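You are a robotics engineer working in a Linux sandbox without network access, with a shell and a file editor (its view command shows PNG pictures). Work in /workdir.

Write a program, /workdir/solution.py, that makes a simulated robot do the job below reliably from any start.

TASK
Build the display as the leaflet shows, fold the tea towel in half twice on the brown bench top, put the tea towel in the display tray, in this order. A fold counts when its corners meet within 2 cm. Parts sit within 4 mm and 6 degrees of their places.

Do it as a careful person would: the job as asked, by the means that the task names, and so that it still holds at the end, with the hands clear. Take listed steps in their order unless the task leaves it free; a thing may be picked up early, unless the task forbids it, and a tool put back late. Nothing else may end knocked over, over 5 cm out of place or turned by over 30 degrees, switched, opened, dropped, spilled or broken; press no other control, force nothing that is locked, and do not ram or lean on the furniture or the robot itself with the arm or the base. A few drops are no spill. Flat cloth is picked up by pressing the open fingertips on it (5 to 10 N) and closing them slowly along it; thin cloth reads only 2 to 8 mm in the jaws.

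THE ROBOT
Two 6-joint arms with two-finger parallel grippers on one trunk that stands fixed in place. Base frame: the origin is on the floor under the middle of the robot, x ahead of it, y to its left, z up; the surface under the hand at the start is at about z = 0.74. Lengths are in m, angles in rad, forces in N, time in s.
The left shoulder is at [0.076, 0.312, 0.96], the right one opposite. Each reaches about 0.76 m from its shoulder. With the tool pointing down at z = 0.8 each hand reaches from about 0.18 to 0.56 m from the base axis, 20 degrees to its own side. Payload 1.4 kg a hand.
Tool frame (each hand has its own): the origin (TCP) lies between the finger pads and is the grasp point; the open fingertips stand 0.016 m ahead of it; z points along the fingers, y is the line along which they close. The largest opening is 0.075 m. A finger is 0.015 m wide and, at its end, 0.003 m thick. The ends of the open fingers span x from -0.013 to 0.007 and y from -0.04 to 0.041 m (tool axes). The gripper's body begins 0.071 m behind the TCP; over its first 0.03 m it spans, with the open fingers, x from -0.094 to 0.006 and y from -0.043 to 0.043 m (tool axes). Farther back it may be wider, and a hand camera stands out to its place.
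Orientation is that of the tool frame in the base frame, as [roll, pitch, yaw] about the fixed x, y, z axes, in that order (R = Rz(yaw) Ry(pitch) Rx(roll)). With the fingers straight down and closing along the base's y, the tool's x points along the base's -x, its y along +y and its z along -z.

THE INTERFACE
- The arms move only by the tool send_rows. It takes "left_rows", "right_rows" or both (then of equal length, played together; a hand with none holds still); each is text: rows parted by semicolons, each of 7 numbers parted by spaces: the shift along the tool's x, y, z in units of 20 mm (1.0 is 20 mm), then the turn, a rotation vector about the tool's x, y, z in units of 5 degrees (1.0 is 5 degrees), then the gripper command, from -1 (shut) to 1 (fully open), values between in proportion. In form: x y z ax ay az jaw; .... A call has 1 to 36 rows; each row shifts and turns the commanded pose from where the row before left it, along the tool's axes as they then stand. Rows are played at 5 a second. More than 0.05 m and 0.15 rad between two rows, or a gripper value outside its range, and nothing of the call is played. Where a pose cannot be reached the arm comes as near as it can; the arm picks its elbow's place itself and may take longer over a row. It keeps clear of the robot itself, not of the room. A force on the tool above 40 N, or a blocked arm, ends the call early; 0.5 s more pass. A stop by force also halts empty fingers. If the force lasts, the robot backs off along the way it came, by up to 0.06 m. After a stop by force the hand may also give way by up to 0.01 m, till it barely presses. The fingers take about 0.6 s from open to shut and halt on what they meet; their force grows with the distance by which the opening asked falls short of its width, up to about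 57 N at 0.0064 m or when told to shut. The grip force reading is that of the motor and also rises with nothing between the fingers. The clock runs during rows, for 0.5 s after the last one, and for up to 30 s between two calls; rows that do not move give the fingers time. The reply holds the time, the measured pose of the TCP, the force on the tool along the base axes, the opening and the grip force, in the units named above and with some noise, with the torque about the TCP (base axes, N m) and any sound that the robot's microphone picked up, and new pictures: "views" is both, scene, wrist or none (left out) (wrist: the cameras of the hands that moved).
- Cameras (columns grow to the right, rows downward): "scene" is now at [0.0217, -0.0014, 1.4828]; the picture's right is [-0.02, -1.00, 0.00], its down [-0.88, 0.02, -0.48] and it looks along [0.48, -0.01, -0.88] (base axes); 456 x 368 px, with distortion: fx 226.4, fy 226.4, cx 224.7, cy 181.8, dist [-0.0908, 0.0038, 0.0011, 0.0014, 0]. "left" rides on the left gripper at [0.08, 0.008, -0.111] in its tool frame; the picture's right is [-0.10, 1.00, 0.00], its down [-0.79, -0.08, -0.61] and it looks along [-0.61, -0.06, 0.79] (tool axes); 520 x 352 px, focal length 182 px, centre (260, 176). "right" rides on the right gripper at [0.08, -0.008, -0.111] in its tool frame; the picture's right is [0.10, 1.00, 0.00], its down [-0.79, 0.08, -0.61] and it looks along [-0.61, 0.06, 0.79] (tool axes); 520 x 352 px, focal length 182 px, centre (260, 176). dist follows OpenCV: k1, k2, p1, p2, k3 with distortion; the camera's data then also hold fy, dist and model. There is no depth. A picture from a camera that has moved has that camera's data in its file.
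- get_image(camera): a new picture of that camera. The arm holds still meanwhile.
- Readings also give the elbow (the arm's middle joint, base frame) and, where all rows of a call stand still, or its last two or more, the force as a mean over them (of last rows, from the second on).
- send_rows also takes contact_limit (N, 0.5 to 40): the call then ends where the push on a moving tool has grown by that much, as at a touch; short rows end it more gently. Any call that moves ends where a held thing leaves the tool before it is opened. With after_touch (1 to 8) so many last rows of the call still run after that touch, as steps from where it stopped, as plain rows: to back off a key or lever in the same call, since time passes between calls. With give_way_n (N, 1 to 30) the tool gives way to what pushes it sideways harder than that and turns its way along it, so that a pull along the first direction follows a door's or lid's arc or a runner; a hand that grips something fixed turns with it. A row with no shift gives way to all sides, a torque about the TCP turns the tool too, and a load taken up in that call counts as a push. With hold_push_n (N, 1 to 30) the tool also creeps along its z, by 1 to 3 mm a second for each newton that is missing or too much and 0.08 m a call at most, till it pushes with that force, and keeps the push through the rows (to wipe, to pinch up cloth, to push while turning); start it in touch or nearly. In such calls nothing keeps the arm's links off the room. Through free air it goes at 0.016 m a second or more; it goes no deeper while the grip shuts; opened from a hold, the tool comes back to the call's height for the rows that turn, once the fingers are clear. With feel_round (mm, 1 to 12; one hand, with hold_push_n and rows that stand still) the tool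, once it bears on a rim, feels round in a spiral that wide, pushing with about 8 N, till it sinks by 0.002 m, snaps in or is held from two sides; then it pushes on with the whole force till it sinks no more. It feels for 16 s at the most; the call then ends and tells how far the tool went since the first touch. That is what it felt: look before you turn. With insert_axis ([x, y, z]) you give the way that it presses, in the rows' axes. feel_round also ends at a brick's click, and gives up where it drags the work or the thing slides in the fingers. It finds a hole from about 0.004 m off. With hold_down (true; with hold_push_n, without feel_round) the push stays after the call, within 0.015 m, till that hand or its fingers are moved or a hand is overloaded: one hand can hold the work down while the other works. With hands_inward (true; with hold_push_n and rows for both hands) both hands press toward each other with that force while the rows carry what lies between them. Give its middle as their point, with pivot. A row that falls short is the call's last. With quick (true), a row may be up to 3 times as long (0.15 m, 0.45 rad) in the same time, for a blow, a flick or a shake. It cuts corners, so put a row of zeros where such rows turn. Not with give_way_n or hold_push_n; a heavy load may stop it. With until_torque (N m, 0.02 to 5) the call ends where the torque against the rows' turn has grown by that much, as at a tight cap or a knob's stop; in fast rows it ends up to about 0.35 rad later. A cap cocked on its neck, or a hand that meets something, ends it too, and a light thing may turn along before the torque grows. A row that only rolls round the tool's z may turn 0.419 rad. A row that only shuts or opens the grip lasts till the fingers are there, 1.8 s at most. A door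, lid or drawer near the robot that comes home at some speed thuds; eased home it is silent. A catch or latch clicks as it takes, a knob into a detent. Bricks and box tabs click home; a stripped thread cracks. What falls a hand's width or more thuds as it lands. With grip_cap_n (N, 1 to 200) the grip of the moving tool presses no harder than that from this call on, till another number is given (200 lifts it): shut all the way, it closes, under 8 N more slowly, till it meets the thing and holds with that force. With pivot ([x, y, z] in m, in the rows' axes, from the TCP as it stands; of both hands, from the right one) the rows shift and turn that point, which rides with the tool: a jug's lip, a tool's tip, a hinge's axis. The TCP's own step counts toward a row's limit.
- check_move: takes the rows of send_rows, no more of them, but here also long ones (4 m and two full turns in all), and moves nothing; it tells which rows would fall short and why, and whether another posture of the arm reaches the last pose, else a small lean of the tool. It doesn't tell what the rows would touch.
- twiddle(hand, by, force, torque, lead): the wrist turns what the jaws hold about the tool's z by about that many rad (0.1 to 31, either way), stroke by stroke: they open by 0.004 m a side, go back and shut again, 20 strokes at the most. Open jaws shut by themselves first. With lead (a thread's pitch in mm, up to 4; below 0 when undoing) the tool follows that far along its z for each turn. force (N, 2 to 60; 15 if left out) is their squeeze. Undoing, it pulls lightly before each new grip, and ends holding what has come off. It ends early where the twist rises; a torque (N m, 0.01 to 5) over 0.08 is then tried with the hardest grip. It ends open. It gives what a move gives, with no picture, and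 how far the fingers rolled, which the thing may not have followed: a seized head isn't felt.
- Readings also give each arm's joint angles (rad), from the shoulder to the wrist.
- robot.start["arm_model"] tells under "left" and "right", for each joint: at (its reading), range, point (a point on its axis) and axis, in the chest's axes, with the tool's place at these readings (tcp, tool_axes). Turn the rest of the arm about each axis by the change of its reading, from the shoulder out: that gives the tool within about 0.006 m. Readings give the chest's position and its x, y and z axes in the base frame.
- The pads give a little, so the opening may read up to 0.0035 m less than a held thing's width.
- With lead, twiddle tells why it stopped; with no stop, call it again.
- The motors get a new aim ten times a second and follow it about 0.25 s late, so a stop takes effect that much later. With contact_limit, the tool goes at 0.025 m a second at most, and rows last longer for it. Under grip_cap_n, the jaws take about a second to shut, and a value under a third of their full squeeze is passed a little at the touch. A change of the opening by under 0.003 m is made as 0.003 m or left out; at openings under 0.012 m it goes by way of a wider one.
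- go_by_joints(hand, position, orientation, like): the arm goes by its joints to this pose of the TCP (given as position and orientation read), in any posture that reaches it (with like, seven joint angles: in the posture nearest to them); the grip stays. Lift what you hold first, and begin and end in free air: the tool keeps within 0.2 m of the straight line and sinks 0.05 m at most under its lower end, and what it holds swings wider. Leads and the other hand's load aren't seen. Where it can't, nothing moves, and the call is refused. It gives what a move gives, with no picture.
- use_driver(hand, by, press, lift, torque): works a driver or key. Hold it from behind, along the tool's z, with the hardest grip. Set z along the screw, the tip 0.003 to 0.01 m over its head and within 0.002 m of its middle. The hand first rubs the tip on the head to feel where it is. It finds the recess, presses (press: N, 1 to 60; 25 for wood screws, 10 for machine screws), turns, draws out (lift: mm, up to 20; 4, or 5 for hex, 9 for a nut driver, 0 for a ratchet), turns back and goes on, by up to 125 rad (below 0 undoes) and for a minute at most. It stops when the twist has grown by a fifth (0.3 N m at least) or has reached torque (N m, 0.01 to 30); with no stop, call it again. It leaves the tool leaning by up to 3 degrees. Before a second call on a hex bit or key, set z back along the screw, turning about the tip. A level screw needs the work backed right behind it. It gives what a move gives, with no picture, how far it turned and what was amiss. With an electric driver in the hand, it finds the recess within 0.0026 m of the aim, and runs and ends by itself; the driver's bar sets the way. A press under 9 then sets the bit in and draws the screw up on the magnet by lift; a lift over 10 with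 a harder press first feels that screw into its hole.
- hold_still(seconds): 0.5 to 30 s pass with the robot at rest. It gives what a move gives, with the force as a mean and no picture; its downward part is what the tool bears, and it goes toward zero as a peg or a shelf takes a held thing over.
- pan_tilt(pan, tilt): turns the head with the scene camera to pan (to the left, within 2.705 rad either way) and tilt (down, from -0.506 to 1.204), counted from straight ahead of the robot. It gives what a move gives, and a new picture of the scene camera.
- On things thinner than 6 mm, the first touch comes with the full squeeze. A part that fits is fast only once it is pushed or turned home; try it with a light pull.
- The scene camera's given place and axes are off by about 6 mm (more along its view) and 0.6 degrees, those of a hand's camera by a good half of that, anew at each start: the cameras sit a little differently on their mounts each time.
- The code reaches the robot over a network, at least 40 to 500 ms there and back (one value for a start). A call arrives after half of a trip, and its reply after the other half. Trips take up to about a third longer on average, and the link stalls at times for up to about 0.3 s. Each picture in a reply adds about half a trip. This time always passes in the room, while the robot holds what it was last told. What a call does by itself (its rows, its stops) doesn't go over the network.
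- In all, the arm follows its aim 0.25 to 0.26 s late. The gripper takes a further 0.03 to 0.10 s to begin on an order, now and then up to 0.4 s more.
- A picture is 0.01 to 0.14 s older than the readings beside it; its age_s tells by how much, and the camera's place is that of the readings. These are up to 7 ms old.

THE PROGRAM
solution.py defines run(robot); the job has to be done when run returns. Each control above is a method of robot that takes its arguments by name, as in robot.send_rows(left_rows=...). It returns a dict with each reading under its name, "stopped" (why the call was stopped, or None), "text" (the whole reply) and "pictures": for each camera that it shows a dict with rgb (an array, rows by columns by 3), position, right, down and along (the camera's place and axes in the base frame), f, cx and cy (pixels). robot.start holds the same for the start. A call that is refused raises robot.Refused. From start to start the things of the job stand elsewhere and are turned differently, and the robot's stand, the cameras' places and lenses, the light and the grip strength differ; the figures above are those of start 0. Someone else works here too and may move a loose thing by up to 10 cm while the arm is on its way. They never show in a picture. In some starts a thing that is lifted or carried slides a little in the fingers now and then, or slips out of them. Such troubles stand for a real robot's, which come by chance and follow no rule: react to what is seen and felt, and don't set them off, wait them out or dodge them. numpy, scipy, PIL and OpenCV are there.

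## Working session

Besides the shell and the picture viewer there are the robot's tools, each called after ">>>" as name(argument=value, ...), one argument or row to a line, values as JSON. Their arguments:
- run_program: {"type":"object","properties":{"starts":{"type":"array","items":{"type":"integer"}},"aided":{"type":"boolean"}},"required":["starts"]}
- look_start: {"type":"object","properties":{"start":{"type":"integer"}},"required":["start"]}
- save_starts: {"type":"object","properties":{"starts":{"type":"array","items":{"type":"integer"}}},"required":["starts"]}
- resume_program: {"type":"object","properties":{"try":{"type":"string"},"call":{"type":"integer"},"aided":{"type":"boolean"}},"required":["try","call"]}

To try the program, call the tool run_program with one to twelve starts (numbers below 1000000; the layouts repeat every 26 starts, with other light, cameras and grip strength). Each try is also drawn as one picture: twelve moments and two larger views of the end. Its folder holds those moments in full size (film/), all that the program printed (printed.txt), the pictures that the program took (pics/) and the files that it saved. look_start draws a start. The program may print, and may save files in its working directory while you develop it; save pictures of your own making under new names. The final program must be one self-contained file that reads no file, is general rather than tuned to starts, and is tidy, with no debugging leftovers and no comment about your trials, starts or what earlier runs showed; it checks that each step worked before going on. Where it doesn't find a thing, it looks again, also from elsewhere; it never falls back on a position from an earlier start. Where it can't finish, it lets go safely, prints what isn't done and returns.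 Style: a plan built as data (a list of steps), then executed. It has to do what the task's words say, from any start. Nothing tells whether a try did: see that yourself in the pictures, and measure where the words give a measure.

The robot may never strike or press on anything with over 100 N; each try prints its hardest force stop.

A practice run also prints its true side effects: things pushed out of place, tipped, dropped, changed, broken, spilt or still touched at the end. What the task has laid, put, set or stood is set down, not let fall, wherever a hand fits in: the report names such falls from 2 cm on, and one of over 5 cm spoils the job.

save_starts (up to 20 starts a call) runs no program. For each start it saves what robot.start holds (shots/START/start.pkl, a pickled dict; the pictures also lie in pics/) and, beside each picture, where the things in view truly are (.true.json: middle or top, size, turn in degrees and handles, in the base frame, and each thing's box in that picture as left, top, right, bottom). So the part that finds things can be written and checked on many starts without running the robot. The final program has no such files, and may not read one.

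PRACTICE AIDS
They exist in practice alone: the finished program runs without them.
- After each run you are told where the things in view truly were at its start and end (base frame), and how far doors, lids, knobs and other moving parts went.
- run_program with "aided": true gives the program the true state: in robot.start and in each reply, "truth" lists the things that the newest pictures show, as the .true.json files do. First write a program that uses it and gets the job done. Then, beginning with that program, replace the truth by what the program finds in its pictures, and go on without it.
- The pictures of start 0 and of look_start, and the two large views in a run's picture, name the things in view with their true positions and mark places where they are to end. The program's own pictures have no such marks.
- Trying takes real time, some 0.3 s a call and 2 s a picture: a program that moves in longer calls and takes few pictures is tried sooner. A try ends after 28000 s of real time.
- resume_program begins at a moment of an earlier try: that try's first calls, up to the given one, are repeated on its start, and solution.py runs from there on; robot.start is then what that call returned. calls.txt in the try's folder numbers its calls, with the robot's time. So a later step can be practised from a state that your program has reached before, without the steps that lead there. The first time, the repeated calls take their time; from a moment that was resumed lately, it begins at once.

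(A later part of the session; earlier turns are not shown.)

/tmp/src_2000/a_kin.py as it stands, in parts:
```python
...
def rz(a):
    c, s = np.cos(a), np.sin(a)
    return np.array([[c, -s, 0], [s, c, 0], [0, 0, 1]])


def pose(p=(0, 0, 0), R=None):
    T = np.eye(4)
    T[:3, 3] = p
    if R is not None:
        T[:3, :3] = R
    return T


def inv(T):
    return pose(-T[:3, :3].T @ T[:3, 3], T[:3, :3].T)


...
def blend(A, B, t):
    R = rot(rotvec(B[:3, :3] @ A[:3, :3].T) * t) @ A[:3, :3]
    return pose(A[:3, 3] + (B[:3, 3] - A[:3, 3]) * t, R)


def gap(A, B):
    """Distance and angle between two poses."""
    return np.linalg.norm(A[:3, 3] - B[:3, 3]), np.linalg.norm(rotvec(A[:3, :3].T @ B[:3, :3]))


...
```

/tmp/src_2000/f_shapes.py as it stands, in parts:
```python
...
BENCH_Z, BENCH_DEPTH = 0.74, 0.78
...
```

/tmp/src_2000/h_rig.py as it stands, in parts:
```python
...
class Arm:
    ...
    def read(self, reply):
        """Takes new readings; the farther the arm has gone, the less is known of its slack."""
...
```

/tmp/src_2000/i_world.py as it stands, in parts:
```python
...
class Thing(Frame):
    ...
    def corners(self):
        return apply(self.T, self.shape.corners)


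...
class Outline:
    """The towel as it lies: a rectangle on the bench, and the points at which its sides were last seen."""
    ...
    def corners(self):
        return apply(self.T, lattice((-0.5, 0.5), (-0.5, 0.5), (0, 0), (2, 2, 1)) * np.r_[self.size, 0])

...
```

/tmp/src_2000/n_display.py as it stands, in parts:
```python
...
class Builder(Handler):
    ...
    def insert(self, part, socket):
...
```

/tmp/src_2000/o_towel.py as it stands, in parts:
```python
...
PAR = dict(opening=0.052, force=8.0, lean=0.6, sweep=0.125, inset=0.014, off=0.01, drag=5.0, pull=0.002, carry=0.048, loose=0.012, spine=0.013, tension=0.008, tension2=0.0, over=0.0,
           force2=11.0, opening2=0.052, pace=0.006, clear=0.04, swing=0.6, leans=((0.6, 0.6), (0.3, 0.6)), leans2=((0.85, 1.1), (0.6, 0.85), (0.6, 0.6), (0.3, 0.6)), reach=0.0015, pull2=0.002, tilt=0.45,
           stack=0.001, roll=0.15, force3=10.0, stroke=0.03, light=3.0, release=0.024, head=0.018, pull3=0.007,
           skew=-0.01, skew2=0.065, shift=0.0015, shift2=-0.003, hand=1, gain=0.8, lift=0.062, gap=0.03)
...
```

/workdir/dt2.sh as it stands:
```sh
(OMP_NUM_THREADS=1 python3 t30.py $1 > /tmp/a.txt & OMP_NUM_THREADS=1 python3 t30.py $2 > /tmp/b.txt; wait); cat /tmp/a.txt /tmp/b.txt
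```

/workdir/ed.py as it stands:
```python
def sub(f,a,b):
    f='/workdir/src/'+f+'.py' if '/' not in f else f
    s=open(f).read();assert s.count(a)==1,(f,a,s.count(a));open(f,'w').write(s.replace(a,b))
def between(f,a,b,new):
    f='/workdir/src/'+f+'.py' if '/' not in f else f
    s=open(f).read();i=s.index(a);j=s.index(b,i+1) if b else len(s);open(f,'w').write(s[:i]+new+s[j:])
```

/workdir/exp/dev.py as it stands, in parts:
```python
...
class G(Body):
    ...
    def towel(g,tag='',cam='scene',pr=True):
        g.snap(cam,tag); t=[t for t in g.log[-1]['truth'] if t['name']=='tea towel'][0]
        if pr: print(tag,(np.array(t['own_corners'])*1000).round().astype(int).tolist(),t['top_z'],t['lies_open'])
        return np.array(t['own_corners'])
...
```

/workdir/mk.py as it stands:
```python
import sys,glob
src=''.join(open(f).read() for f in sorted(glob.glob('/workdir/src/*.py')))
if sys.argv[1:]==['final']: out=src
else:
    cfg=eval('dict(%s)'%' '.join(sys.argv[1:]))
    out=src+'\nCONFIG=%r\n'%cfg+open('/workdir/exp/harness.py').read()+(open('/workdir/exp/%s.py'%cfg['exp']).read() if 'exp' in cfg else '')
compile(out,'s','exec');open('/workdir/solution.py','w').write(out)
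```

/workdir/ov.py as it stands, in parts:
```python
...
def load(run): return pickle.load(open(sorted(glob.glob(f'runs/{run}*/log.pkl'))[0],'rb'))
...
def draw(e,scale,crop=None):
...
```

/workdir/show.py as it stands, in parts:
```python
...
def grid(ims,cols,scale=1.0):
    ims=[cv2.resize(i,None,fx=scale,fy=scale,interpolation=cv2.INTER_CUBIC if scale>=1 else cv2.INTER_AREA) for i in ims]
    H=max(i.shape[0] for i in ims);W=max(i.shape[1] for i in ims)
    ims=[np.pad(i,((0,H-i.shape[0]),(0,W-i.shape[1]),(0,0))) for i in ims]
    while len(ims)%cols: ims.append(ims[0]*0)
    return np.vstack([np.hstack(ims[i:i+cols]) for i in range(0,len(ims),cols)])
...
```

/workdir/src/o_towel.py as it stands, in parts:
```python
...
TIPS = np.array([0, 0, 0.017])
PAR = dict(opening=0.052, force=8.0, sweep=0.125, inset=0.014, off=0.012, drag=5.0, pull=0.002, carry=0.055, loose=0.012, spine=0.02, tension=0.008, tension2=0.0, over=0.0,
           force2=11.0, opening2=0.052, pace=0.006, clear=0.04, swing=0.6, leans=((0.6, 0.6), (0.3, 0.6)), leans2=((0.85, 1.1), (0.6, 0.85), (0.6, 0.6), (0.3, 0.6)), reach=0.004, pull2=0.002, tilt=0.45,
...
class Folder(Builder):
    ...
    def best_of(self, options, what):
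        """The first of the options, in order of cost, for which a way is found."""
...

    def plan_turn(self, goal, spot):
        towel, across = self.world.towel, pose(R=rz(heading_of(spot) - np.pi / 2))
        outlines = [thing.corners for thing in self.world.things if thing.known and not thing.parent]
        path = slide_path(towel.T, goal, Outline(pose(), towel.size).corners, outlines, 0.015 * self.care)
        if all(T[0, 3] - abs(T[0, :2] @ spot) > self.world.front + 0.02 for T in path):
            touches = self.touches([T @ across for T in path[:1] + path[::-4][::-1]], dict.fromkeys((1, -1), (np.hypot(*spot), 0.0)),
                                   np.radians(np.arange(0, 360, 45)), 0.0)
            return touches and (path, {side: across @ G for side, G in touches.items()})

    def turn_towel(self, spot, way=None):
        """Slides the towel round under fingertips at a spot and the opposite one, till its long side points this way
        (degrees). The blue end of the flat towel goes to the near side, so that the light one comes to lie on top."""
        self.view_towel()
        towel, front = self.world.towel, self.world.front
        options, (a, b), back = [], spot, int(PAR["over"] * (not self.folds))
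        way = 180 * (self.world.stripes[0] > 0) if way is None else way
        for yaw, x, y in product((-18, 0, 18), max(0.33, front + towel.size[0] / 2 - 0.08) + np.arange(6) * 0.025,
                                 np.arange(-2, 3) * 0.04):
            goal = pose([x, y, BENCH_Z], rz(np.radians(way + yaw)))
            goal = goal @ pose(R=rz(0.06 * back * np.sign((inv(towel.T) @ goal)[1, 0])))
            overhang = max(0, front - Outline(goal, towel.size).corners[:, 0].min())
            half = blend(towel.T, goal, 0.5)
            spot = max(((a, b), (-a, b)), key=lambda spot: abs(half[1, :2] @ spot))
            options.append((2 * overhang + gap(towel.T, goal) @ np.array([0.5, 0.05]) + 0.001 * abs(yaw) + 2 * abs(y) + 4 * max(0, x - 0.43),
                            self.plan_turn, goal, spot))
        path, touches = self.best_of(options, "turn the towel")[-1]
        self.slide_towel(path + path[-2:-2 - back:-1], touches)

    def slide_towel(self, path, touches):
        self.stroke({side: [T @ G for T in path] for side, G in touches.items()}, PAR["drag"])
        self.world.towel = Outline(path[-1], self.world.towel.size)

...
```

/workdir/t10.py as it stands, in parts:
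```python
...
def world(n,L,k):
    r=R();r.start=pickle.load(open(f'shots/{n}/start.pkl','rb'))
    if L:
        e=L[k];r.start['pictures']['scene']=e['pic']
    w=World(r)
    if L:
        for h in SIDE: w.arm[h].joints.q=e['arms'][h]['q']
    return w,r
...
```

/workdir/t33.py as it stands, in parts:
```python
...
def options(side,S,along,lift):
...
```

```bash
cd /workdir && cat > /tmp/e.py <<'E'
import sys;sys.path.insert(0,'/workdir')
from ed import *
between('o_towel','        options, (a, b), back = ','    def slide_towel(','''        options, (a, b) = [], spot
        way = 180 * (self.world.stripes[0] > 0) if way is None else way
        for yaw, x, y, back in product((-18, 0, 18), max(0.33, front + towel.size[0] / 2 - 0.08) + np.arange(6) * 0.025,
                                       np.arange(-2, 3) * 0.04, {PAR["over"] * (not self.folds), 0}):
            goal = pose([x, y, BENCH_Z], rz(np.radians(way + yaw)))
            goal = goal @ pose(R=rz(0.06 * back * np.sign((inv(towel.T) @ goal)[1, 0])))
            overhang = max(0, front - Outline(goal, towel.size).corners[:, 0].min())
            half = blend(towel.T, goal, 0.5)
            spot = max(((a, b), (-a, b)), key=lambda spot: abs(half[1, :2] @ spot))
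            options.append((2 * overhang + gap(towel.T, goal) @ np.array([0.5, 0.05]) + 0.001 * abs(yaw) + 2 * abs(y) + 4 * max(0, x - 0.43)
                            - 0.1 * back, self.plan_turn, goal, spot, back))
        self.slide_towel(*self.best_of(options, "turn the towel")[-1])

''')
sub('o_towel','def plan_turn(self, goal, spot):','def plan_turn(self, goal, spot, back=0):')
sub('o_towel','return touches and (path, {','return touches and (path + path[-2:-2 - back:-1], {')
sub('o_towel','over=0.0','over=3')
E
python3 /tmp/e.py && sh dt2.sh "0 3" "6 8" | cut -c1-200; python3 dry.py 1 0 5 13 2>&1 | cut -c1-300; python3 mk.py "exp='full',verbose=0,acts='',par=[dict(T,strips=1,**v) if i<2 else dict(last=10) for T in [dict(skip=(4,5,6,7,8,9,10,19),last=18,watch=(1,2),tags=('shut',0,1,2,'open'))] for i,v in enumerate([{},dict(force2=15.0,stack=0.004),{},{},{},{}])]"
```

```text
0 | d | l0 r0[0.44 0.01] 162 oh8/7 j4 | | [0.33 0.  ] -0 l17 r26 L0.6 s125 | l0 r26[0.43 0.  ] 180 oh0/-3 j1 | [0.42 0.  ] -0 l26 r33 L0.8 s125 | d | stow [ 0.5  -0.39] -90 t0.2 L-0.15 5s
3 | d | l0 r0[0.33 0.01] 162 oh16/13 j11 | | [0.27 0.  ] -0 l9 r9 L0.3 s95 | l0 r9[0.38 0.  ] 180 oh0/-3 j0 | [0.33 0.  ] -0 l26 r9 L0.6 s95 | d | stow [ 0.41 -0.39] -90 t0.0 L-0.15 6s
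6 | d | l26 r0[0.35 0.07] 162 oh13/11 j20 | | [0.27 0.  ] -0 l17 r0 L0.3 s125 | l0 r0[0.38 0.  ] 180 oh0/-3 j0 | [0.33 0.  ] -0 l26 r9 L0.6 s125 | d | stow [ 0.41 -0.39] -90 t0.0 L-0.15 18s
8 | d | l0 r0[ 0.37 -0.01] 162 oh10/9 j10 | | [0.27 0.  ] -0 l9 r9 L0.3 s125 | l0 r9[0.38 0.  ] 180 oh0/-3 j0 | [0.36 0.  ] -14 l33 r0 L0.8 s125 | d | stow [ 0.34 -0.4 ] -104 t0.0 L-0.15 5s
0 | d | pL sL pR i | pL h i | pL h i i | pL sL pR i | pL h i | | d | FAIL AttributeError("'str' object has no attribute 'project'")cloth_map < find_towel < view_towel < turn_towel < dry 14s
5 | d | pL sL pR i | pL h i | pL h i i | pL sL pR i | pL h i | | d | FAIL AttributeError("'str' object has no attribute 'project'")cloth_map < find_towel < view_towel < turn_towel < dry 13s
13 | d | pL sL pR i | pL h i i | pL h i | pL sL pR i | pL h i | | d | FAIL AttributeError("'str' object has no attribute 'project'")cloth_map < find_towel < view_towel < turn_towel < dry 14s
```

>>> run_program(
  starts=[156,158,161,166,168,175,183,186,189,196,202,207],
  aided=true,
)

```text
start 156: the program ran to its end; ended at 544 s after 252 calls; force stops 0; side effects: none; picture: runs/056_start156/film.png
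truly, at the start (base frame, m): display tray middle [0.516, -0.34, 0.754], turned -53.0 degrees; sign post middle [0.56, 0.523, 0.799], turned 166.0 degrees; sign post middle [0.549, 0.48, 0.799], turned 166.0 degrees; dark green sign middle [0.363, 0.565, 0.765], turned 139.0 degrees; cream label block middle [0.317, 0.4, 0.763], turned -12.0 degrees; little woven hoop middle [0.534, 0.417, 0.788], turned -104.0 degrees; tea towel middle [0.445, 0.11, 0.741], its own corners [[0.279, -0.123, 0.741], [0.596, -0.127, 0.745], [0.604, 0.335, 0.741], [0.287, 0.338, 0.741]], 100% lying open; brown bench top top [0.63, 0.1, 0.74], turned -90.0 degrees; display tray top [0.506, -0.348, 0.745], turned -53.0 degrees; post block middle [0.546, 0.465, 0.751], turned -104.0 degrees
truly, at the end (base frame, m): tea towel middle [0.46, -0.317, 0.75], its own corners [[0.532, -0.203, 0.751], [0.512, -0.201, 0.746], [0.52, -0.202, 0.746], [0.528, -0.201, 0.749]], 26% lying open; brown bench top top [0.63, 0.1, 0.74], turned -90.0 degrees
11:26 12:46 13:60 14:74  a -16 -3 s3,-3/3,-3 s6,-6/6,-6 s8,-9/9,-9 w 2.4 2.8 L0.3 s125  117 F1 W6 4,1 1,1 t17 0.51
15:117 16:131  a 0 8 i11 i13 m2 s4,-4/5,-5 s8,-7/8,-7 s10,-10/9,-8 w 7.7 4.6 L0.8 s125  187 F2 W34 -10,9 -2,-17 -3,34 5,7 t30 0.27 1203
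17:187 18:209  a -5 w 74.9 3.2 L-0.1 s0  251 S W20 4,-2 -8,1 20,-2 8,1 t34 0.26
  in tray [13. 20.]
calls 252 sim 544s real 808s cpu 35s

start 158: the program ran to its end; ended at 575 s after 176 calls; force stops 0; side effects: none; picture: runs/056_start158/film.png
truly, at the start (base frame, m): display tray middle [0.507, -0.542, 0.754], turned 55.0 degrees; sign post middle [0.467, 0.33, 0.799], turned 172.0 degrees; sign post middle [0.46, 0.286, 0.799], turned 172.0 degrees; dark green sign middle [0.323, 0.237, 0.765], turned -122.0 degrees; cream label block middle [0.66, 0.181, 0.763], turned 156.0 degrees; little woven hoop middle [0.451, 0.221, 0.788], turned -98.0 degrees; tea towel middle [0.445, -0.09, 0.741], its own corners [[0.279, -0.323, 0.741], [0.596, -0.327, 0.745], [0.604, 0.135, 0.741], [0.287, 0.138, 0.741]], 100% lying open; brown bench top top [0.63, -0.1, 0.74], turned -90.0 degrees; display tray top [0.517, -0.549, 0.745], turned 55.0 degrees; post block middle [0.458, 0.271, 0.751], turned -98.0 degrees
truly, at the end (base frame, m): display tray middle [0.437, -0.603, 0.754], turned -90.0 degrees; dark green sign middle [0.323, 0.237, 0.765], turned -122.0 degrees; little woven hoop middle [0.451, 0.221, 0.788], turned -98.0 degrees; tea towel middle [0.404, -0.005, 0.742], its own corners [[0.567, 0.093, 0.743], [0.25, 0.104, 0.746], [0.264, 0.124, 0.741], [0.58, 0.091, 0.741]], 53% lying open; brown bench top top [0.63, -0.1, 0.74], turned -90.0 degrees
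11:26 12:62 13:77 14:91  a -23 -3 s3,0/2,-4 s6,-2/6,-6 s10,-6/8,-8 w 2.4 2.4 L0.3 s125  134 F1 W24 1,12 -20,12 t19 0.53
15:134 16:148 Trouble when trying to fold the towel again: no way to fold the towel
Trouble when trying to fold the towel again: no way to fold the towel
Trouble when trying to fold the towel again: no way to fold the towel
Trouble when trying to fold the towel again: no way to fold the towel
Trouble when trying to fold the towel again: no way to fold the towel
calls 176 sim 575s real 2581s cpu 2005s

start 161: the program ran to its end; ended at 573 s after 265 calls; force stops 0; side effects: none; picture: runs/056_start161/film.png
truly, at the start (base frame, m): display tray middle [0.487, -0.419, 0.754], turned 94.0 degrees; sign post middle [0.598, 0.338, 0.799], turned 147.0 degrees; sign post middle [0.574, 0.3, 0.799], turned 147.0 degrees; dark green sign middle [0.434, 0.357, 0.765], turned -108.0 degrees; cream label block middle [0.314, 0.221, 0.763], turned 167.0 degrees; little woven hoop middle [0.539, 0.246, 0.788], turned -123.0 degrees; tea towel middle [0.445, -0.04, 0.741], its own corners [[0.279, -0.273, 0.741], [0.596, -0.277, 0.745], [0.604, 0.185, 0.741], [0.287, 0.188, 0.741]], 100% lying open; brown bench top top [0.63, -0.05, 0.74], turned -90.0 degrees; display tray top [0.499, -0.418, 0.745], turned 94.0 degrees; post block middle [0.566, 0.287, 0.751], turned -123.0 degrees
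truly, at the end (base frame, m): display tray middle [0.489, -0.337, 0.754], turned -180.0 degrees; tea towel middle [0.483, -0.329, 0.75], its own corners [[0.553, -0.224, 0.751], [0.548, -0.22, 0.746], [0.554, -0.217, 0.748], [0.558, -0.216, 0.75]], 26% lying open; brown bench top top [0.63, -0.05, 0.74], turned -90.0 degrees
11:26 12:61 13:75 14:89  a -22 -3 s3,3/3,-2 s6,2/5,-5 s9,2/8,-8 w 2.6 2.2 L0.3 s125  132 F1 W21 0,6 -19,6 t20 0.51
15:132 16:146  a 3 1 i17 i17 m-0 s4,-4/4,-5 s7,-7/6,-10 s10,-10/9,-10 w 5.9 3.3 L0.8 s125  201 F2 W22 -13,5 -2,-11 -7,21 4,4 t42 0.27 1230
17:201 18:223  a -9 w 74.7 3.0 L-0.1 s0  264 S W11 -5,-8 -6,-3 5,-4 4,1 t40 0.26
  in tray [24. 29.]
calls 265 sim 572s real 809s cpu 39s

start 166: the program ran to its end; ended at 506 s after 247 calls; force stops 0; side effects: none; picture: runs/056_start166/film.png
truly, at the start (base frame, m): display tray middle [0.45, -0.376, 0.754], turned -89.0 degrees; sign post middle [0.483, 0.508, 0.799], turned -142.0 degrees; sign post middle [0.511, 0.472, 0.799], turned -142.0 degrees; dark green sign middle [0.341, 0.399, 0.765], turned -24.0 degrees; cream label block middle [0.305, 0.569, 0.763], turned -94.0 degrees; little woven hoop middle [0.551, 0.421, 0.788], turned -52.0 degrees; tea towel middle [0.414, 0.072, 0.741], its own corners [[0.237, -0.152, 0.741], [0.553, -0.172, 0.745], [0.584, 0.288, 0.741], [0.268, 0.308, 0.741]], 100% lying open; brown bench top top [0.58, 0.05, 0.74], turned -90.0 degrees; display tray top [0.438, -0.376, 0.745], turned -89.0 degrees; post block middle [0.52, 0.46, 0.751], turned -52.0 degrees
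truly, at the end (base frame, m): tea towel middle [0.453, -0.343, 0.75], its own corners [[0.531, -0.241, 0.748], [0.495, -0.219, 0.746], [0.516, -0.228, 0.746], [0.525, -0.227, 0.747]], 26% lying open; brown bench top top [0.58, 0.05, 0.74], turned -90.0 degrees
11:26 12:43 13:57 14:71  a -19 -5 s3,-2/2,-2 s6,-5/6,-6 s8,-8/8,-8 w 2.5 2.2 L0.3 s125  114 F1 W8 8,-2 -3,-1 t16 0.52
15:114 16:128  a -2 9 i12 i13 m1 s4,-3/2,-5 s7,-8/5,-8 s10,-10/8,-10 w 2.8 2.0 L0.8 s125  183 F2 W21 -12,2 -16,0 7,12 3,10 t31 0.28 1230
17:183 18:203  a -3 w 67.8 3.4 L-0.1 s0  246 S W42 6,-13 -21,9 36,-21 9,1 t34 0.26
  in tray [15. 10.]
calls 247 sim 506s real 802s cpu 37s

start 168: the program ran to its end; ended at 575 s after 271 calls; force stops 0; side effects: none; picture: runs/056_start168/film.png
truly, at the start (base frame, m): display tray middle [0.426, -0.482, 0.754], turned 85.0 degrees; sign post middle [0.509, 0.353, 0.799], turned 156.0 degrees; sign post middle [0.49, 0.312, 0.799], turned 156.0 degrees; dark green sign middle [0.321, 0.248, 0.765], turned -9.0 degrees; cream label block middle [0.272, 0.389, 0.763], turned 69.0 degrees; little woven hoop middle [0.464, 0.252, 0.788], turned -114.0 degrees; tea towel middle [0.395, -0.04, 0.741], its own corners [[0.229, -0.273, 0.741], [0.546, -0.277, 0.745], [0.554, 0.185, 0.741], [0.237, 0.188, 0.741]], 100% lying open; brown bench top top [0.58, -0.05, 0.74], turned -90.0 degrees; display tray top [0.438, -0.483, 0.745], turned 85.0 degrees; post block middle [0.484, 0.298, 0.751], turned -114.0 degrees
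truly, at the end (base frame, m): tea towel middle [0.449, -0.318, 0.751], its own corners [[0.531, -0.219, 0.751], [0.512, -0.204, 0.746], [0.528, -0.211, 0.748], [0.534, -0.216, 0.749]], 26% lying open; brown bench top top [0.58, -0.05, 0.74], turned -90.0 degrees
11:26 12:67 13:81 14:94  a -25 -3 s2,0/2,-2 s6,-4/5,-5 s6,-7/8,-8 w 3.2 2.5 L0.6 s125  137 F1 W15 -1,5 -14,5 t31 0.51
15:137 16:151  a -2 1 i16 i17 m-0 s2,-3/4,-4 s6,-6/6,-8 s8,-10/8,-10 w 4.3 2.2 L0.8 s125  206 F2 W21 -6,-3 -2,-21 0,17 4,-1 t41 0.27 1230
17:206 18:229  a -5 w 74.9 9.0 L-0.1 s0  270 S W25 -3,-3 -16,7 19,-15 6,-5 t48 0.26
  in tray [28. 26.]
calls 271 sim 574s real 985s cpu 208s

start 175: the program ran to its end; ended at 465 s after 254 calls; force stops 0; side effects: none; picture: runs/056_start175/film.png
truly, at the start (base frame, m): display tray middle [0.517, -0.351, 0.754], turned 17.0 degrees; sign post middle [0.555, 0.574, 0.799], turned -170.0 degrees; sign post middle [0.563, 0.53, 0.799], turned -170.0 degrees; dark green sign middle [0.475, 0.463, 0.765], turned -85.0 degrees; cream label block middle [0.295, 0.384, 0.763], turned 15.0 degrees; little woven hoop middle [0.574, 0.466, 0.788], turned -80.0 degrees; tea towel middle [0.495, 0.118, 0.741], its own corners [[0.347, -0.127, 0.741], [0.663, -0.107, 0.745], [0.637, 0.354, 0.741], [0.321, 0.334, 0.741]], 100% lying open; brown bench top top [0.63, 0.1, 0.74], turned -90.0 degrees; display tray top [0.52, -0.362, 0.745], turned 17.0 degrees; post block middle [0.565, 0.515, 0.751], turned -80.0 degrees
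truly, at the end (base frame, m): display tray middle [0.52, -0.338, 0.754], turned -176.0 degrees; tea towel middle [0.527, -0.331, 0.753], its own corners [[0.62, -0.23, 0.748], [0.582, -0.229, 0.746], [0.586, -0.243, 0.746], [0.623, -0.234, 0.746]], 27% lying open; brown bench top top [0.63, 0.1, 0.74], turned -90.0 degrees
11:26 12:45 13:59 14:73  a -21 -2 s3,-2/-0,-2 s5,-6/1,-5 s7,-9/4,-7 w 1.9 2.2 L0.6 s125  116 F1 W6 2,-3 2,-1 t26 0.52
15:116 16:130  a -3 1 i10 i10 m-1 s1,-4/2,-4 s4,-7/4,-8 s7,-5/6,-8 w 3.2 2.1 L0.8 s125  186 F2 W37 -13,9 -1,-1 22,22 34,11 t37 0.27 1230
17:186 18:211  a -12 w 75.0 4.0 L-0.1 s0  253 S W41 -3,4 -4,13 38,-1 37,8 t69 0.27
  in tray [ 1. 20.]
calls 254 sim 465s real 714s cpu 36s

start 183: the program ran to its end; ended at 499 s after 256 calls; force stops 0; side effects: none; picture: runs/056_start183/film.png
truly, at the start (base frame, m): display tray middle [0.551, -0.407, 0.754], turned 26.0 degrees; sign post middle [0.496, 0.45, 0.799], turned -173.0 degrees; sign post middle [0.502, 0.405, 0.799], turned -173.0 degrees; dark green sign middle [0.62, 0.601, 0.765], turned -9.0 degrees; cream label block middle [0.385, 0.36, 0.763], turned -76.0 degrees; little woven hoop middle [0.51, 0.341, 0.788], turned -83.0 degrees; tea towel middle [0.541, 0.031, 0.741], its own corners [[0.374, -0.201, 0.741], [0.691, -0.206, 0.745], [0.701, 0.255, 0.741], [0.384, 0.26, 0.741]], 100% lying open; brown bench top top [0.68, 0.05, 0.74], turned -90.0 degrees; display tray top [0.556, -0.418, 0.745], turned 26.0 degrees; post block middle [0.504, 0.39, 0.751], turned -83.0 degrees
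truly, at the end (base frame, m): display tray middle [0.441, -0.348, 0.754], turned 176.0 degrees; tea towel middle [0.449, -0.344, 0.75], its own corners [[0.548, -0.265, 0.751], [0.546, -0.274, 0.746], [0.555, -0.254, 0.746], [0.559, -0.265, 0.75]], 28% lying open; brown bench top top [0.68, 0.05, 0.74], turned -90.0 degrees; display tray top [0.442, -0.337, 0.745], turned 176.0 degrees
11:26 12:49 13:63 14:77  a -13 -4 s3,-2/2,-2 s6,-6/6,-5 s9,-12/9,-8 w 2.2 4.6 L0.6 s125  120 F1 W27 -4,11 -24,11 t19 0.53
15:120 16:134  a 5 2 i22 i22 m-0 s4,-4/5,-5 s7,-7/8,-8 s12,-10/12,-16 w 4.5 3.0 L0.8 s125  191 F2 W28 -13,-4 -1,-28 -6,19 6,-5 t38 0.28 1230
17:191 18:212  a -7 w 75.0 4.2 L-0.3 s0  255 S W21 -11,0 -9,-20 2,9 4,-11 t43 0.28
  in tray [ 5. 14.]
calls 256 sim 499s real 789s cpu 35s

start 186: the program ran to its end; ended at 417 s after 200 calls; force stops 0; side effects: none; picture: runs/056_start186/film.png
truly, at the start (base frame, m): display tray middle [0.487, -0.455, 0.754], turned 38.0 degrees; sign post middle [0.514, 0.461, 0.799], turned 179.0 degrees; sign post middle [0.513, 0.416, 0.799], turned 179.0 degrees; dark green sign middle [0.467, 0.554, 0.765], turned -179.0 degrees; cream label block middle [0.303, 0.294, 0.763], turned -129.0 degrees; little woven hoop middle [0.512, 0.351, 0.788], turned -91.0 degrees; tea towel middle [0.474, -0.019, 0.741], its own corners [[0.286, -0.234, 0.741], [0.6, -0.27, 0.745], [0.655, 0.188, 0.741], [0.34, 0.224, 0.741]], 100% lying open; brown bench top top [0.63, 0.0, 0.74], turned -90.0 degrees; display tray top [0.494, -0.464, 0.745], turned 38.0 degrees; post block middle [0.513, 0.401, 0.751], turned -91.0 degrees
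truly, at the end (base frame, m): display tray middle [0.432, -0.538, 0.754], turned -91.0 degrees; tea towel middle [0.449, -0.039, 0.751], its own corners [[0.463, 0.064, 0.744], [0.531, 0.044, 0.741], [0.53, 0.06, 0.741], [0.46, 0.062, 0.743]], 25% lying open; brown bench top top [0.63, 0.0, 0.74], turned -90.0 degrees
11:26 12:59 13:73 14:87  a -17 -5 s2,-2/2,-2 s5,-6/6,-5 s8,-8/8,-8 w 2.3 2.1 L0.6 s125  130 F1 W7 1,0 -4,0 t18 0.53
15:130 16:144  a -3 1 i15 i16 m-2 s1,-4/1,-5 s5,-6/3,-6 s7,-3/6,-5 w 8.3 2.1 L0.8 s125  199 F2 W73 3,2 1,-16 -68,20 -70,2 t37 0.25 1230
calls 200 sim 417s real 627s cpu 33s

start 189: the program ran to its end; ended at 406 s after 203 calls; force stops 0; side effects: none; picture: runs/056_start189/film.png
truly, at the start (base frame, m): display tray middle [0.54, -0.397, 0.754], turned 119.0 degrees; sign post middle [0.475, 0.465, 0.799], turned 168.0 degrees; sign post middle [0.466, 0.421, 0.799], turned 168.0 degrees; dark green sign middle [0.368, 0.418, 0.765], turned -106.0 degrees; cream label block middle [0.707, 0.38, 0.763], turned 108.0 degrees; little woven hoop middle [0.452, 0.357, 0.788], turned -102.0 degrees; tea towel middle [0.445, 0.06, 0.741], its own corners [[0.279, -0.173, 0.741], [0.596, -0.177, 0.745], [0.604, 0.285, 0.741], [0.287, 0.288, 0.741]], 100% lying open; brown bench top top [0.63, 0.05, 0.74], turned -90.0 degrees; display tray top [0.55, -0.391, 0.745], turned 119.0 degrees; post block middle [0.463, 0.406, 0.751], turned -102.0 degrees
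truly, at the end (base frame, m): tea towel middle [0.458, -0.07, 0.751], its own corners [[0.531, 0.055, 0.741], [0.517, 0.04, 0.741], [0.508, -0.08, 0.741], [0.596, -0.041, 0.742]], 29% lying open; brown bench top top [0.63, 0.05, 0.74], turned -90.0 degrees
11:26 12:61 13:75 14:89  a -14 -5 s3,-2/2,-3 s6,-5/6,-6 s8,-8/8,-8 w 2.2 2.2 L0.3 s125  132 F1 W7 0,-3 3,-5 t17 0.53
15:132 16:146  a -2 7 i10 i11 m1 s4,-3/3,-3 s7,-6/7,-9 s10,-9/10,-11 w 6.6 3.1 L0.8 s125  202 F2 W136 -64,96 9,120 14,15 87,39 t40 0.29 0123
calls 203 sim 406s real 596s cpu 33s

start 196: the program ran to its end; ended at 503 s after 271 calls; force stops 0; side effects: none; picture: runs/056_start196/film.png
truly, at the start (base frame, m): display tray middle [0.549, -0.425, 0.754], turned 86.0 degrees; sign post middle [0.517, 0.368, 0.799], turned 180.0 degrees; sign post middle [0.517, 0.323, 0.799], turned 180.0 degrees; dark green sign middle [0.338, 0.4, 0.765], turned 83.0 degrees; cream label block middle [0.651, 0.366, 0.763], turned -142.0 degrees; little woven hoop middle [0.517, 0.258, 0.788], turned -90.0 degrees; tea towel middle [0.445, -0.04, 0.741], its own corners [[0.279, -0.273, 0.741], [0.596, -0.277, 0.745], [0.604, 0.185, 0.741], [0.287, 0.188, 0.741]], 100% lying open; brown bench top top [0.63, -0.05, 0.74], turned -90.0 degrees; post block middle [0.517, 0.308, 0.751], turned -90.0 degrees
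truly, at the end (base frame, m): display tray middle [0.508, -0.339, 0.754], turned -178.0 degrees; tea towel middle [0.511, -0.312, 0.75], its own corners [[0.589, -0.202, 0.751], [0.587, -0.219, 0.746], [0.594, -0.215, 0.748], [0.597, -0.202, 0.75]], 27% lying open; brown bench top top [0.63, -0.05, 0.74], turned -90.0 degrees
11:26 12:67 13:81 14:94  a -21 -0 s2,-2/2,-2 s5,-6/6,-6 s8,-8/8,-8 w 2.3 2.3 L0.3 s125  137 F1 W7 7,1 -5,1 t18 0.52
15:137 16:151  a -1 9 i13 i14 m2 s4,-4/4,1 s6,-6/4,-2 s8,-9/5,-5 w 4.6 2.1 L0.8 s125  206 F2 W30 -3,-3 -4,-15 4,25 3,13 t43 0.28 1230
17:206 18:227  a -6 w 67.8 3.6 L-0.3 s0  270 S W20 -8,0 -7,-4 2,16 3,12 t35 0.27
  in tray [18.  5.]
calls 271 sim 503s real 805s cpu 39s

start 202: the program ran to its end; ended at 478 s after 253 calls; force stops 0; side effects: none; picture: runs/056_start202/film.png
truly, at the start (base frame, m): display tray middle [0.493, -0.347, 0.754], turned -9.0 degrees; sign post middle [0.448, 0.517, 0.799], turned -149.0 degrees; sign post middle [0.472, 0.479, 0.799], turned -149.0 degrees; dark green sign middle [0.431, 0.616, 0.765], turned 8.0 degrees; cream label block middle [0.296, 0.44, 0.763], turned -83.0 degrees; little woven hoop middle [0.506, 0.423, 0.788], turned -59.0 degrees; tea towel middle [0.464, 0.094, 0.741], its own corners [[0.298, -0.139, 0.741], [0.615, -0.143, 0.745], [0.623, 0.319, 0.741], [0.306, 0.322, 0.741]], 100% lying open; brown bench top top [0.63, 0.1, 0.74], turned -90.0 degrees; display tray top [0.491, -0.359, 0.745], turned -9.0 degrees; post block middle [0.48, 0.466, 0.751], turned -59.0 degrees
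truly, at the end (base frame, m): display tray middle [0.47, -0.361, 0.754], turned -178.0 degrees; tea towel middle [0.461, -0.345, 0.75], its own corners [[0.541, -0.243, 0.751], [0.521, -0.229, 0.746], [0.533, -0.236, 0.748], [0.541, -0.236, 0.749]], 27% lying open; brown bench top top [0.63, 0.1, 0.74], turned -90.0 degrees
11:26 12:45 13:59 14:73  a -13 -3 s2,-2/4,-3 s5,-5/6,-6 s8,-8/8,-8 w 2.2 2.8 L0.3 s125  116 F1 W6 3,0 -1,0 t17 0.52
15:116 16:130  a 1 7 i12 i13 m2 s4,-4/6,-4 s6,-7/8,-8 s8,-10/7,-8 w 3.6 2.2 L0.8 s125  185 F2 W19 -7,1 -4,-12 3,17 6,4 t39 0.26 1230
17:185 18:208  a -9 w 67.6 11.0 L-0.3 s0  252 S W24 0,-7 -12,6 20,-13 8,0 t40 0.27
  in tray [29. 24.]
calls 253 sim 477s real 740s cpu 37s

start 207: the program ran to its end; ended at 266 s after 121 calls; force stops 0; side effects: none; picture: runs/056_start207/film.png
truly, at the start (base frame, m): display tray middle [0.484, -0.41, 0.754], turned -53.0 degrees; sign post middle [0.585, 0.515, 0.799], turned -173.0 degrees; sign post middle [0.591, 0.471, 0.799], turned -173.0 degrees; dark green sign middle [0.343, 0.491, 0.765], turned -102.0 degrees; cream label block middle [0.478, 0.444, 0.763], turned 141.0 degrees; little woven hoop middle [0.598, 0.406, 0.788], turned -83.0 degrees; tea towel middle [0.497, 0.075, 0.741], its own corners [[0.341, -0.165, 0.741], [0.658, -0.155, 0.745], [0.647, 0.306, 0.741], [0.33, 0.297, 0.741]], 100% lying open; brown bench top top [0.68, 0.05, 0.74], turned -90.0 degrees; display tray top [0.475, -0.417, 0.745], turned -53.0 degrees; post block middle [0.592, 0.456, 0.751], turned -83.0 degrees
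truly, at the end (base frame, m): display tray middle [0.469, -0.437, 0.754], turned -89.0 degrees; tea towel middle [0.483, -0.117, 0.755], its own corners [[0.506, -0.188, 0.75], [0.583, -0.002, 0.757], [0.492, -0.159, 0.741], [0.535, -0.141, 0.758]], 28% lying open; brown bench top top [0.68, 0.05, 0.74], turned -90.0 degrees
11:26 12:49 13:63 14:77  a -22 -3 s2,1/2,-2 s6,4/5,-5 s8,4/7,-8 w 1.0 3.0 L0.6 s125  120 F1 W182 -29,-47 90,157 t49 0.28
calls 121 sim 266s real 407s cpu 25s
```

```bash
cd /workdir && cat > t110.py <<'E'
from ov import *
os.environ['RAW']='1';ims=[]
for s in sys.argv[2].split(','):
    L=load(sys.argv[1]+'_start'+s);tag=lambda e:[str(x[1]) for x in e['notes'] if not isinstance(x,str) and x[0]==2]
    T={(tag(e)[0],e['cam']):e for e in L if tag(e)}
    c=[e for e in L if e['cam']=='right' and e['n']<T['shut','right']['n']][-1]
    row=[draw(e,0.85,(90,90,430,340)) for e in (c,T['shut','right'],T['0','right'],T['1','right'],T['open','right'])]
    e=[e for e in L if e['cam']=='scene'][-1];row.append(draw(e,2.0,(250,130,400,236)))
    cv2.putText(row[0],s,(3,30),0,0.6,(0,0,255),2);ims+=row
cv2.imwrite('v/a.png',grid(ims,6,1))
E
python3 t110.py 056 156,161,166,168,202
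```

```text
(no output)
```

View /workdir/v/a.png

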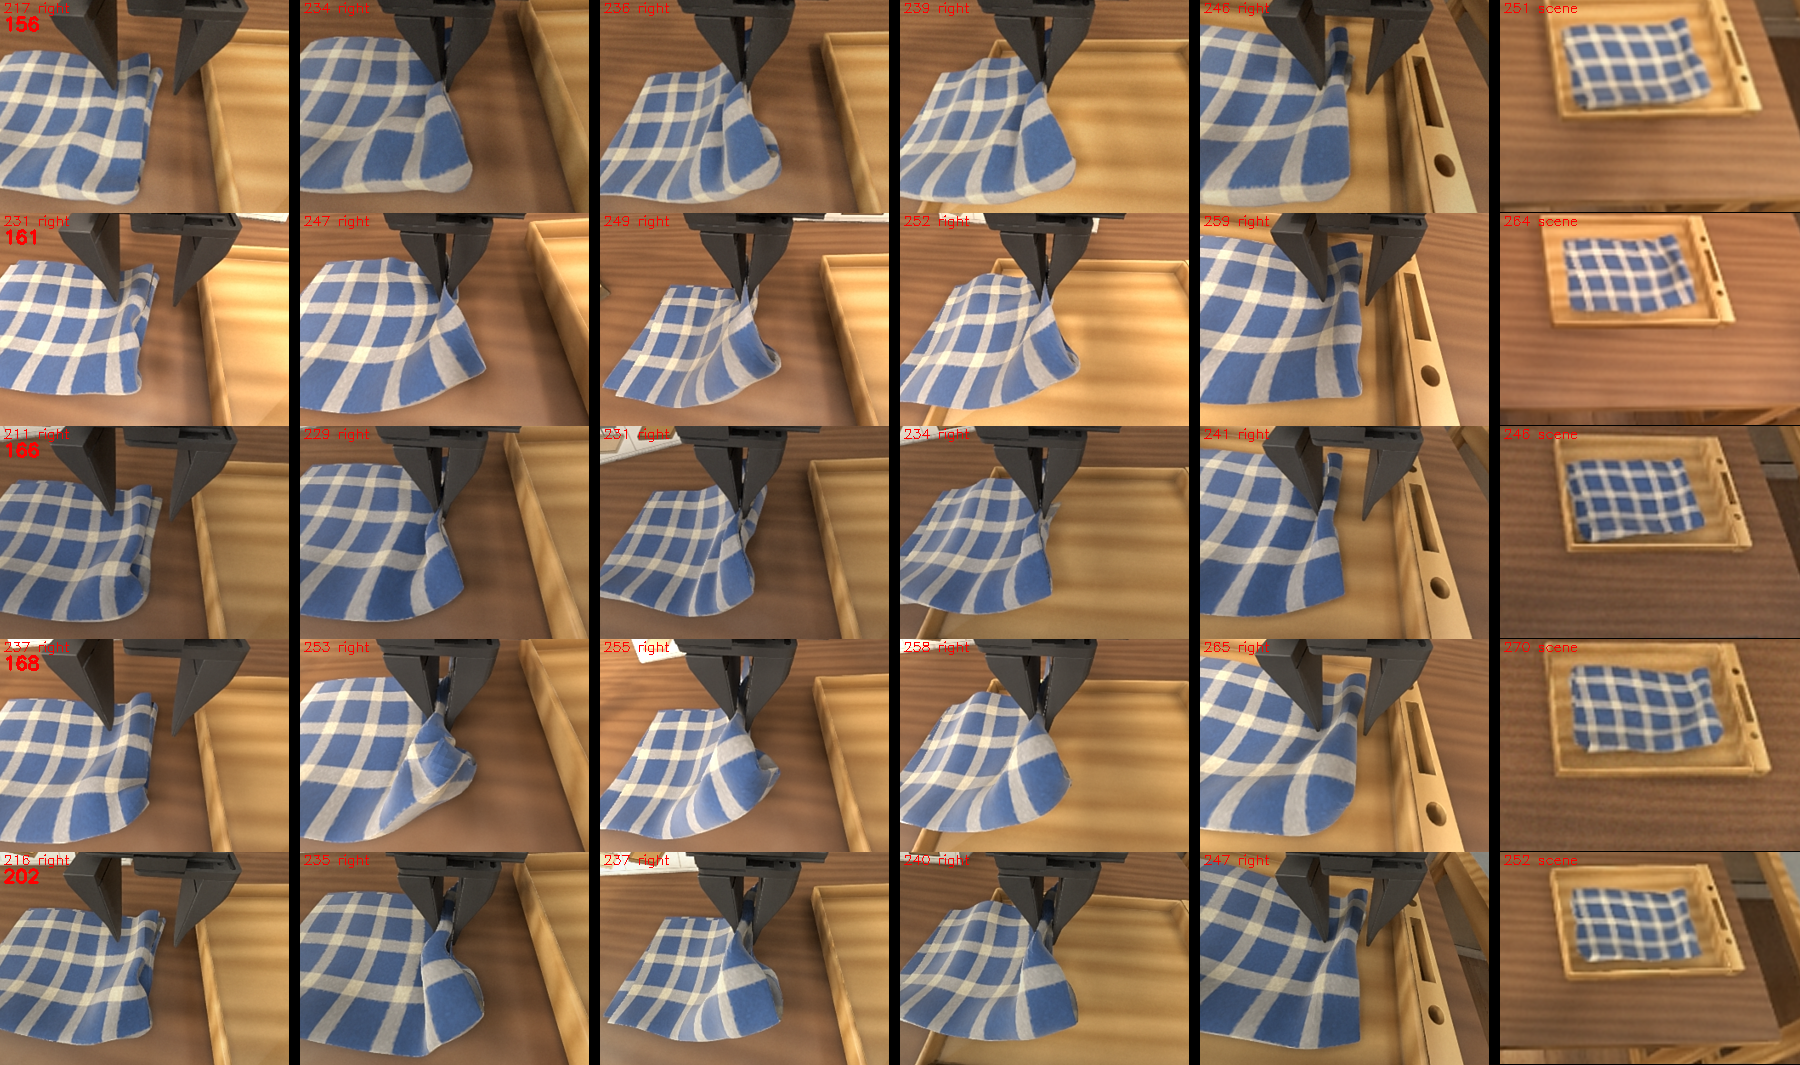

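```bash
cd /workdir && cat > t111.py <<'E'
from ov import *
import re
os.environ['RAW']='1';ims=[]
for s in sys.argv[2].split(','):
    L=load(sys.argv[1]+'_start'+s);txt=open('runs/%s_start%s/printed.txt'%(sys.argv[1],s)).read()
    n=lambda k:int(re.findall(r'%d:(\d+)'%k,txt)[0])
    sc=lambda a:[e for e in L if e['cam']=='scene' and e['n']>=a][0]
    c=[e for e in L if e['cam']=='left' and e['n']>n(14)][:5]
    row=[draw(sc(n(k)),1.5,(140,95,320,255)) for k in (13,14)]+[draw(c[0],0.75,(40,32,480,352))]+[draw(e,1.3,(160,125,370,310)) for e in (c[1],c[4])]+[draw(sc(c[4]['n']+8),1.5,(140,95,320,255))]
    cv2.putText(row[0],s,(3,30),0,0.6,(0,0,255),2);ims.append(np.hstack([r[:240] for r in row]))
cv2.imwrite('v/a.png',np.vstack(ims))
E
python3 t111.py 056 161,207,168,183,196
```

```text
(no output)
```

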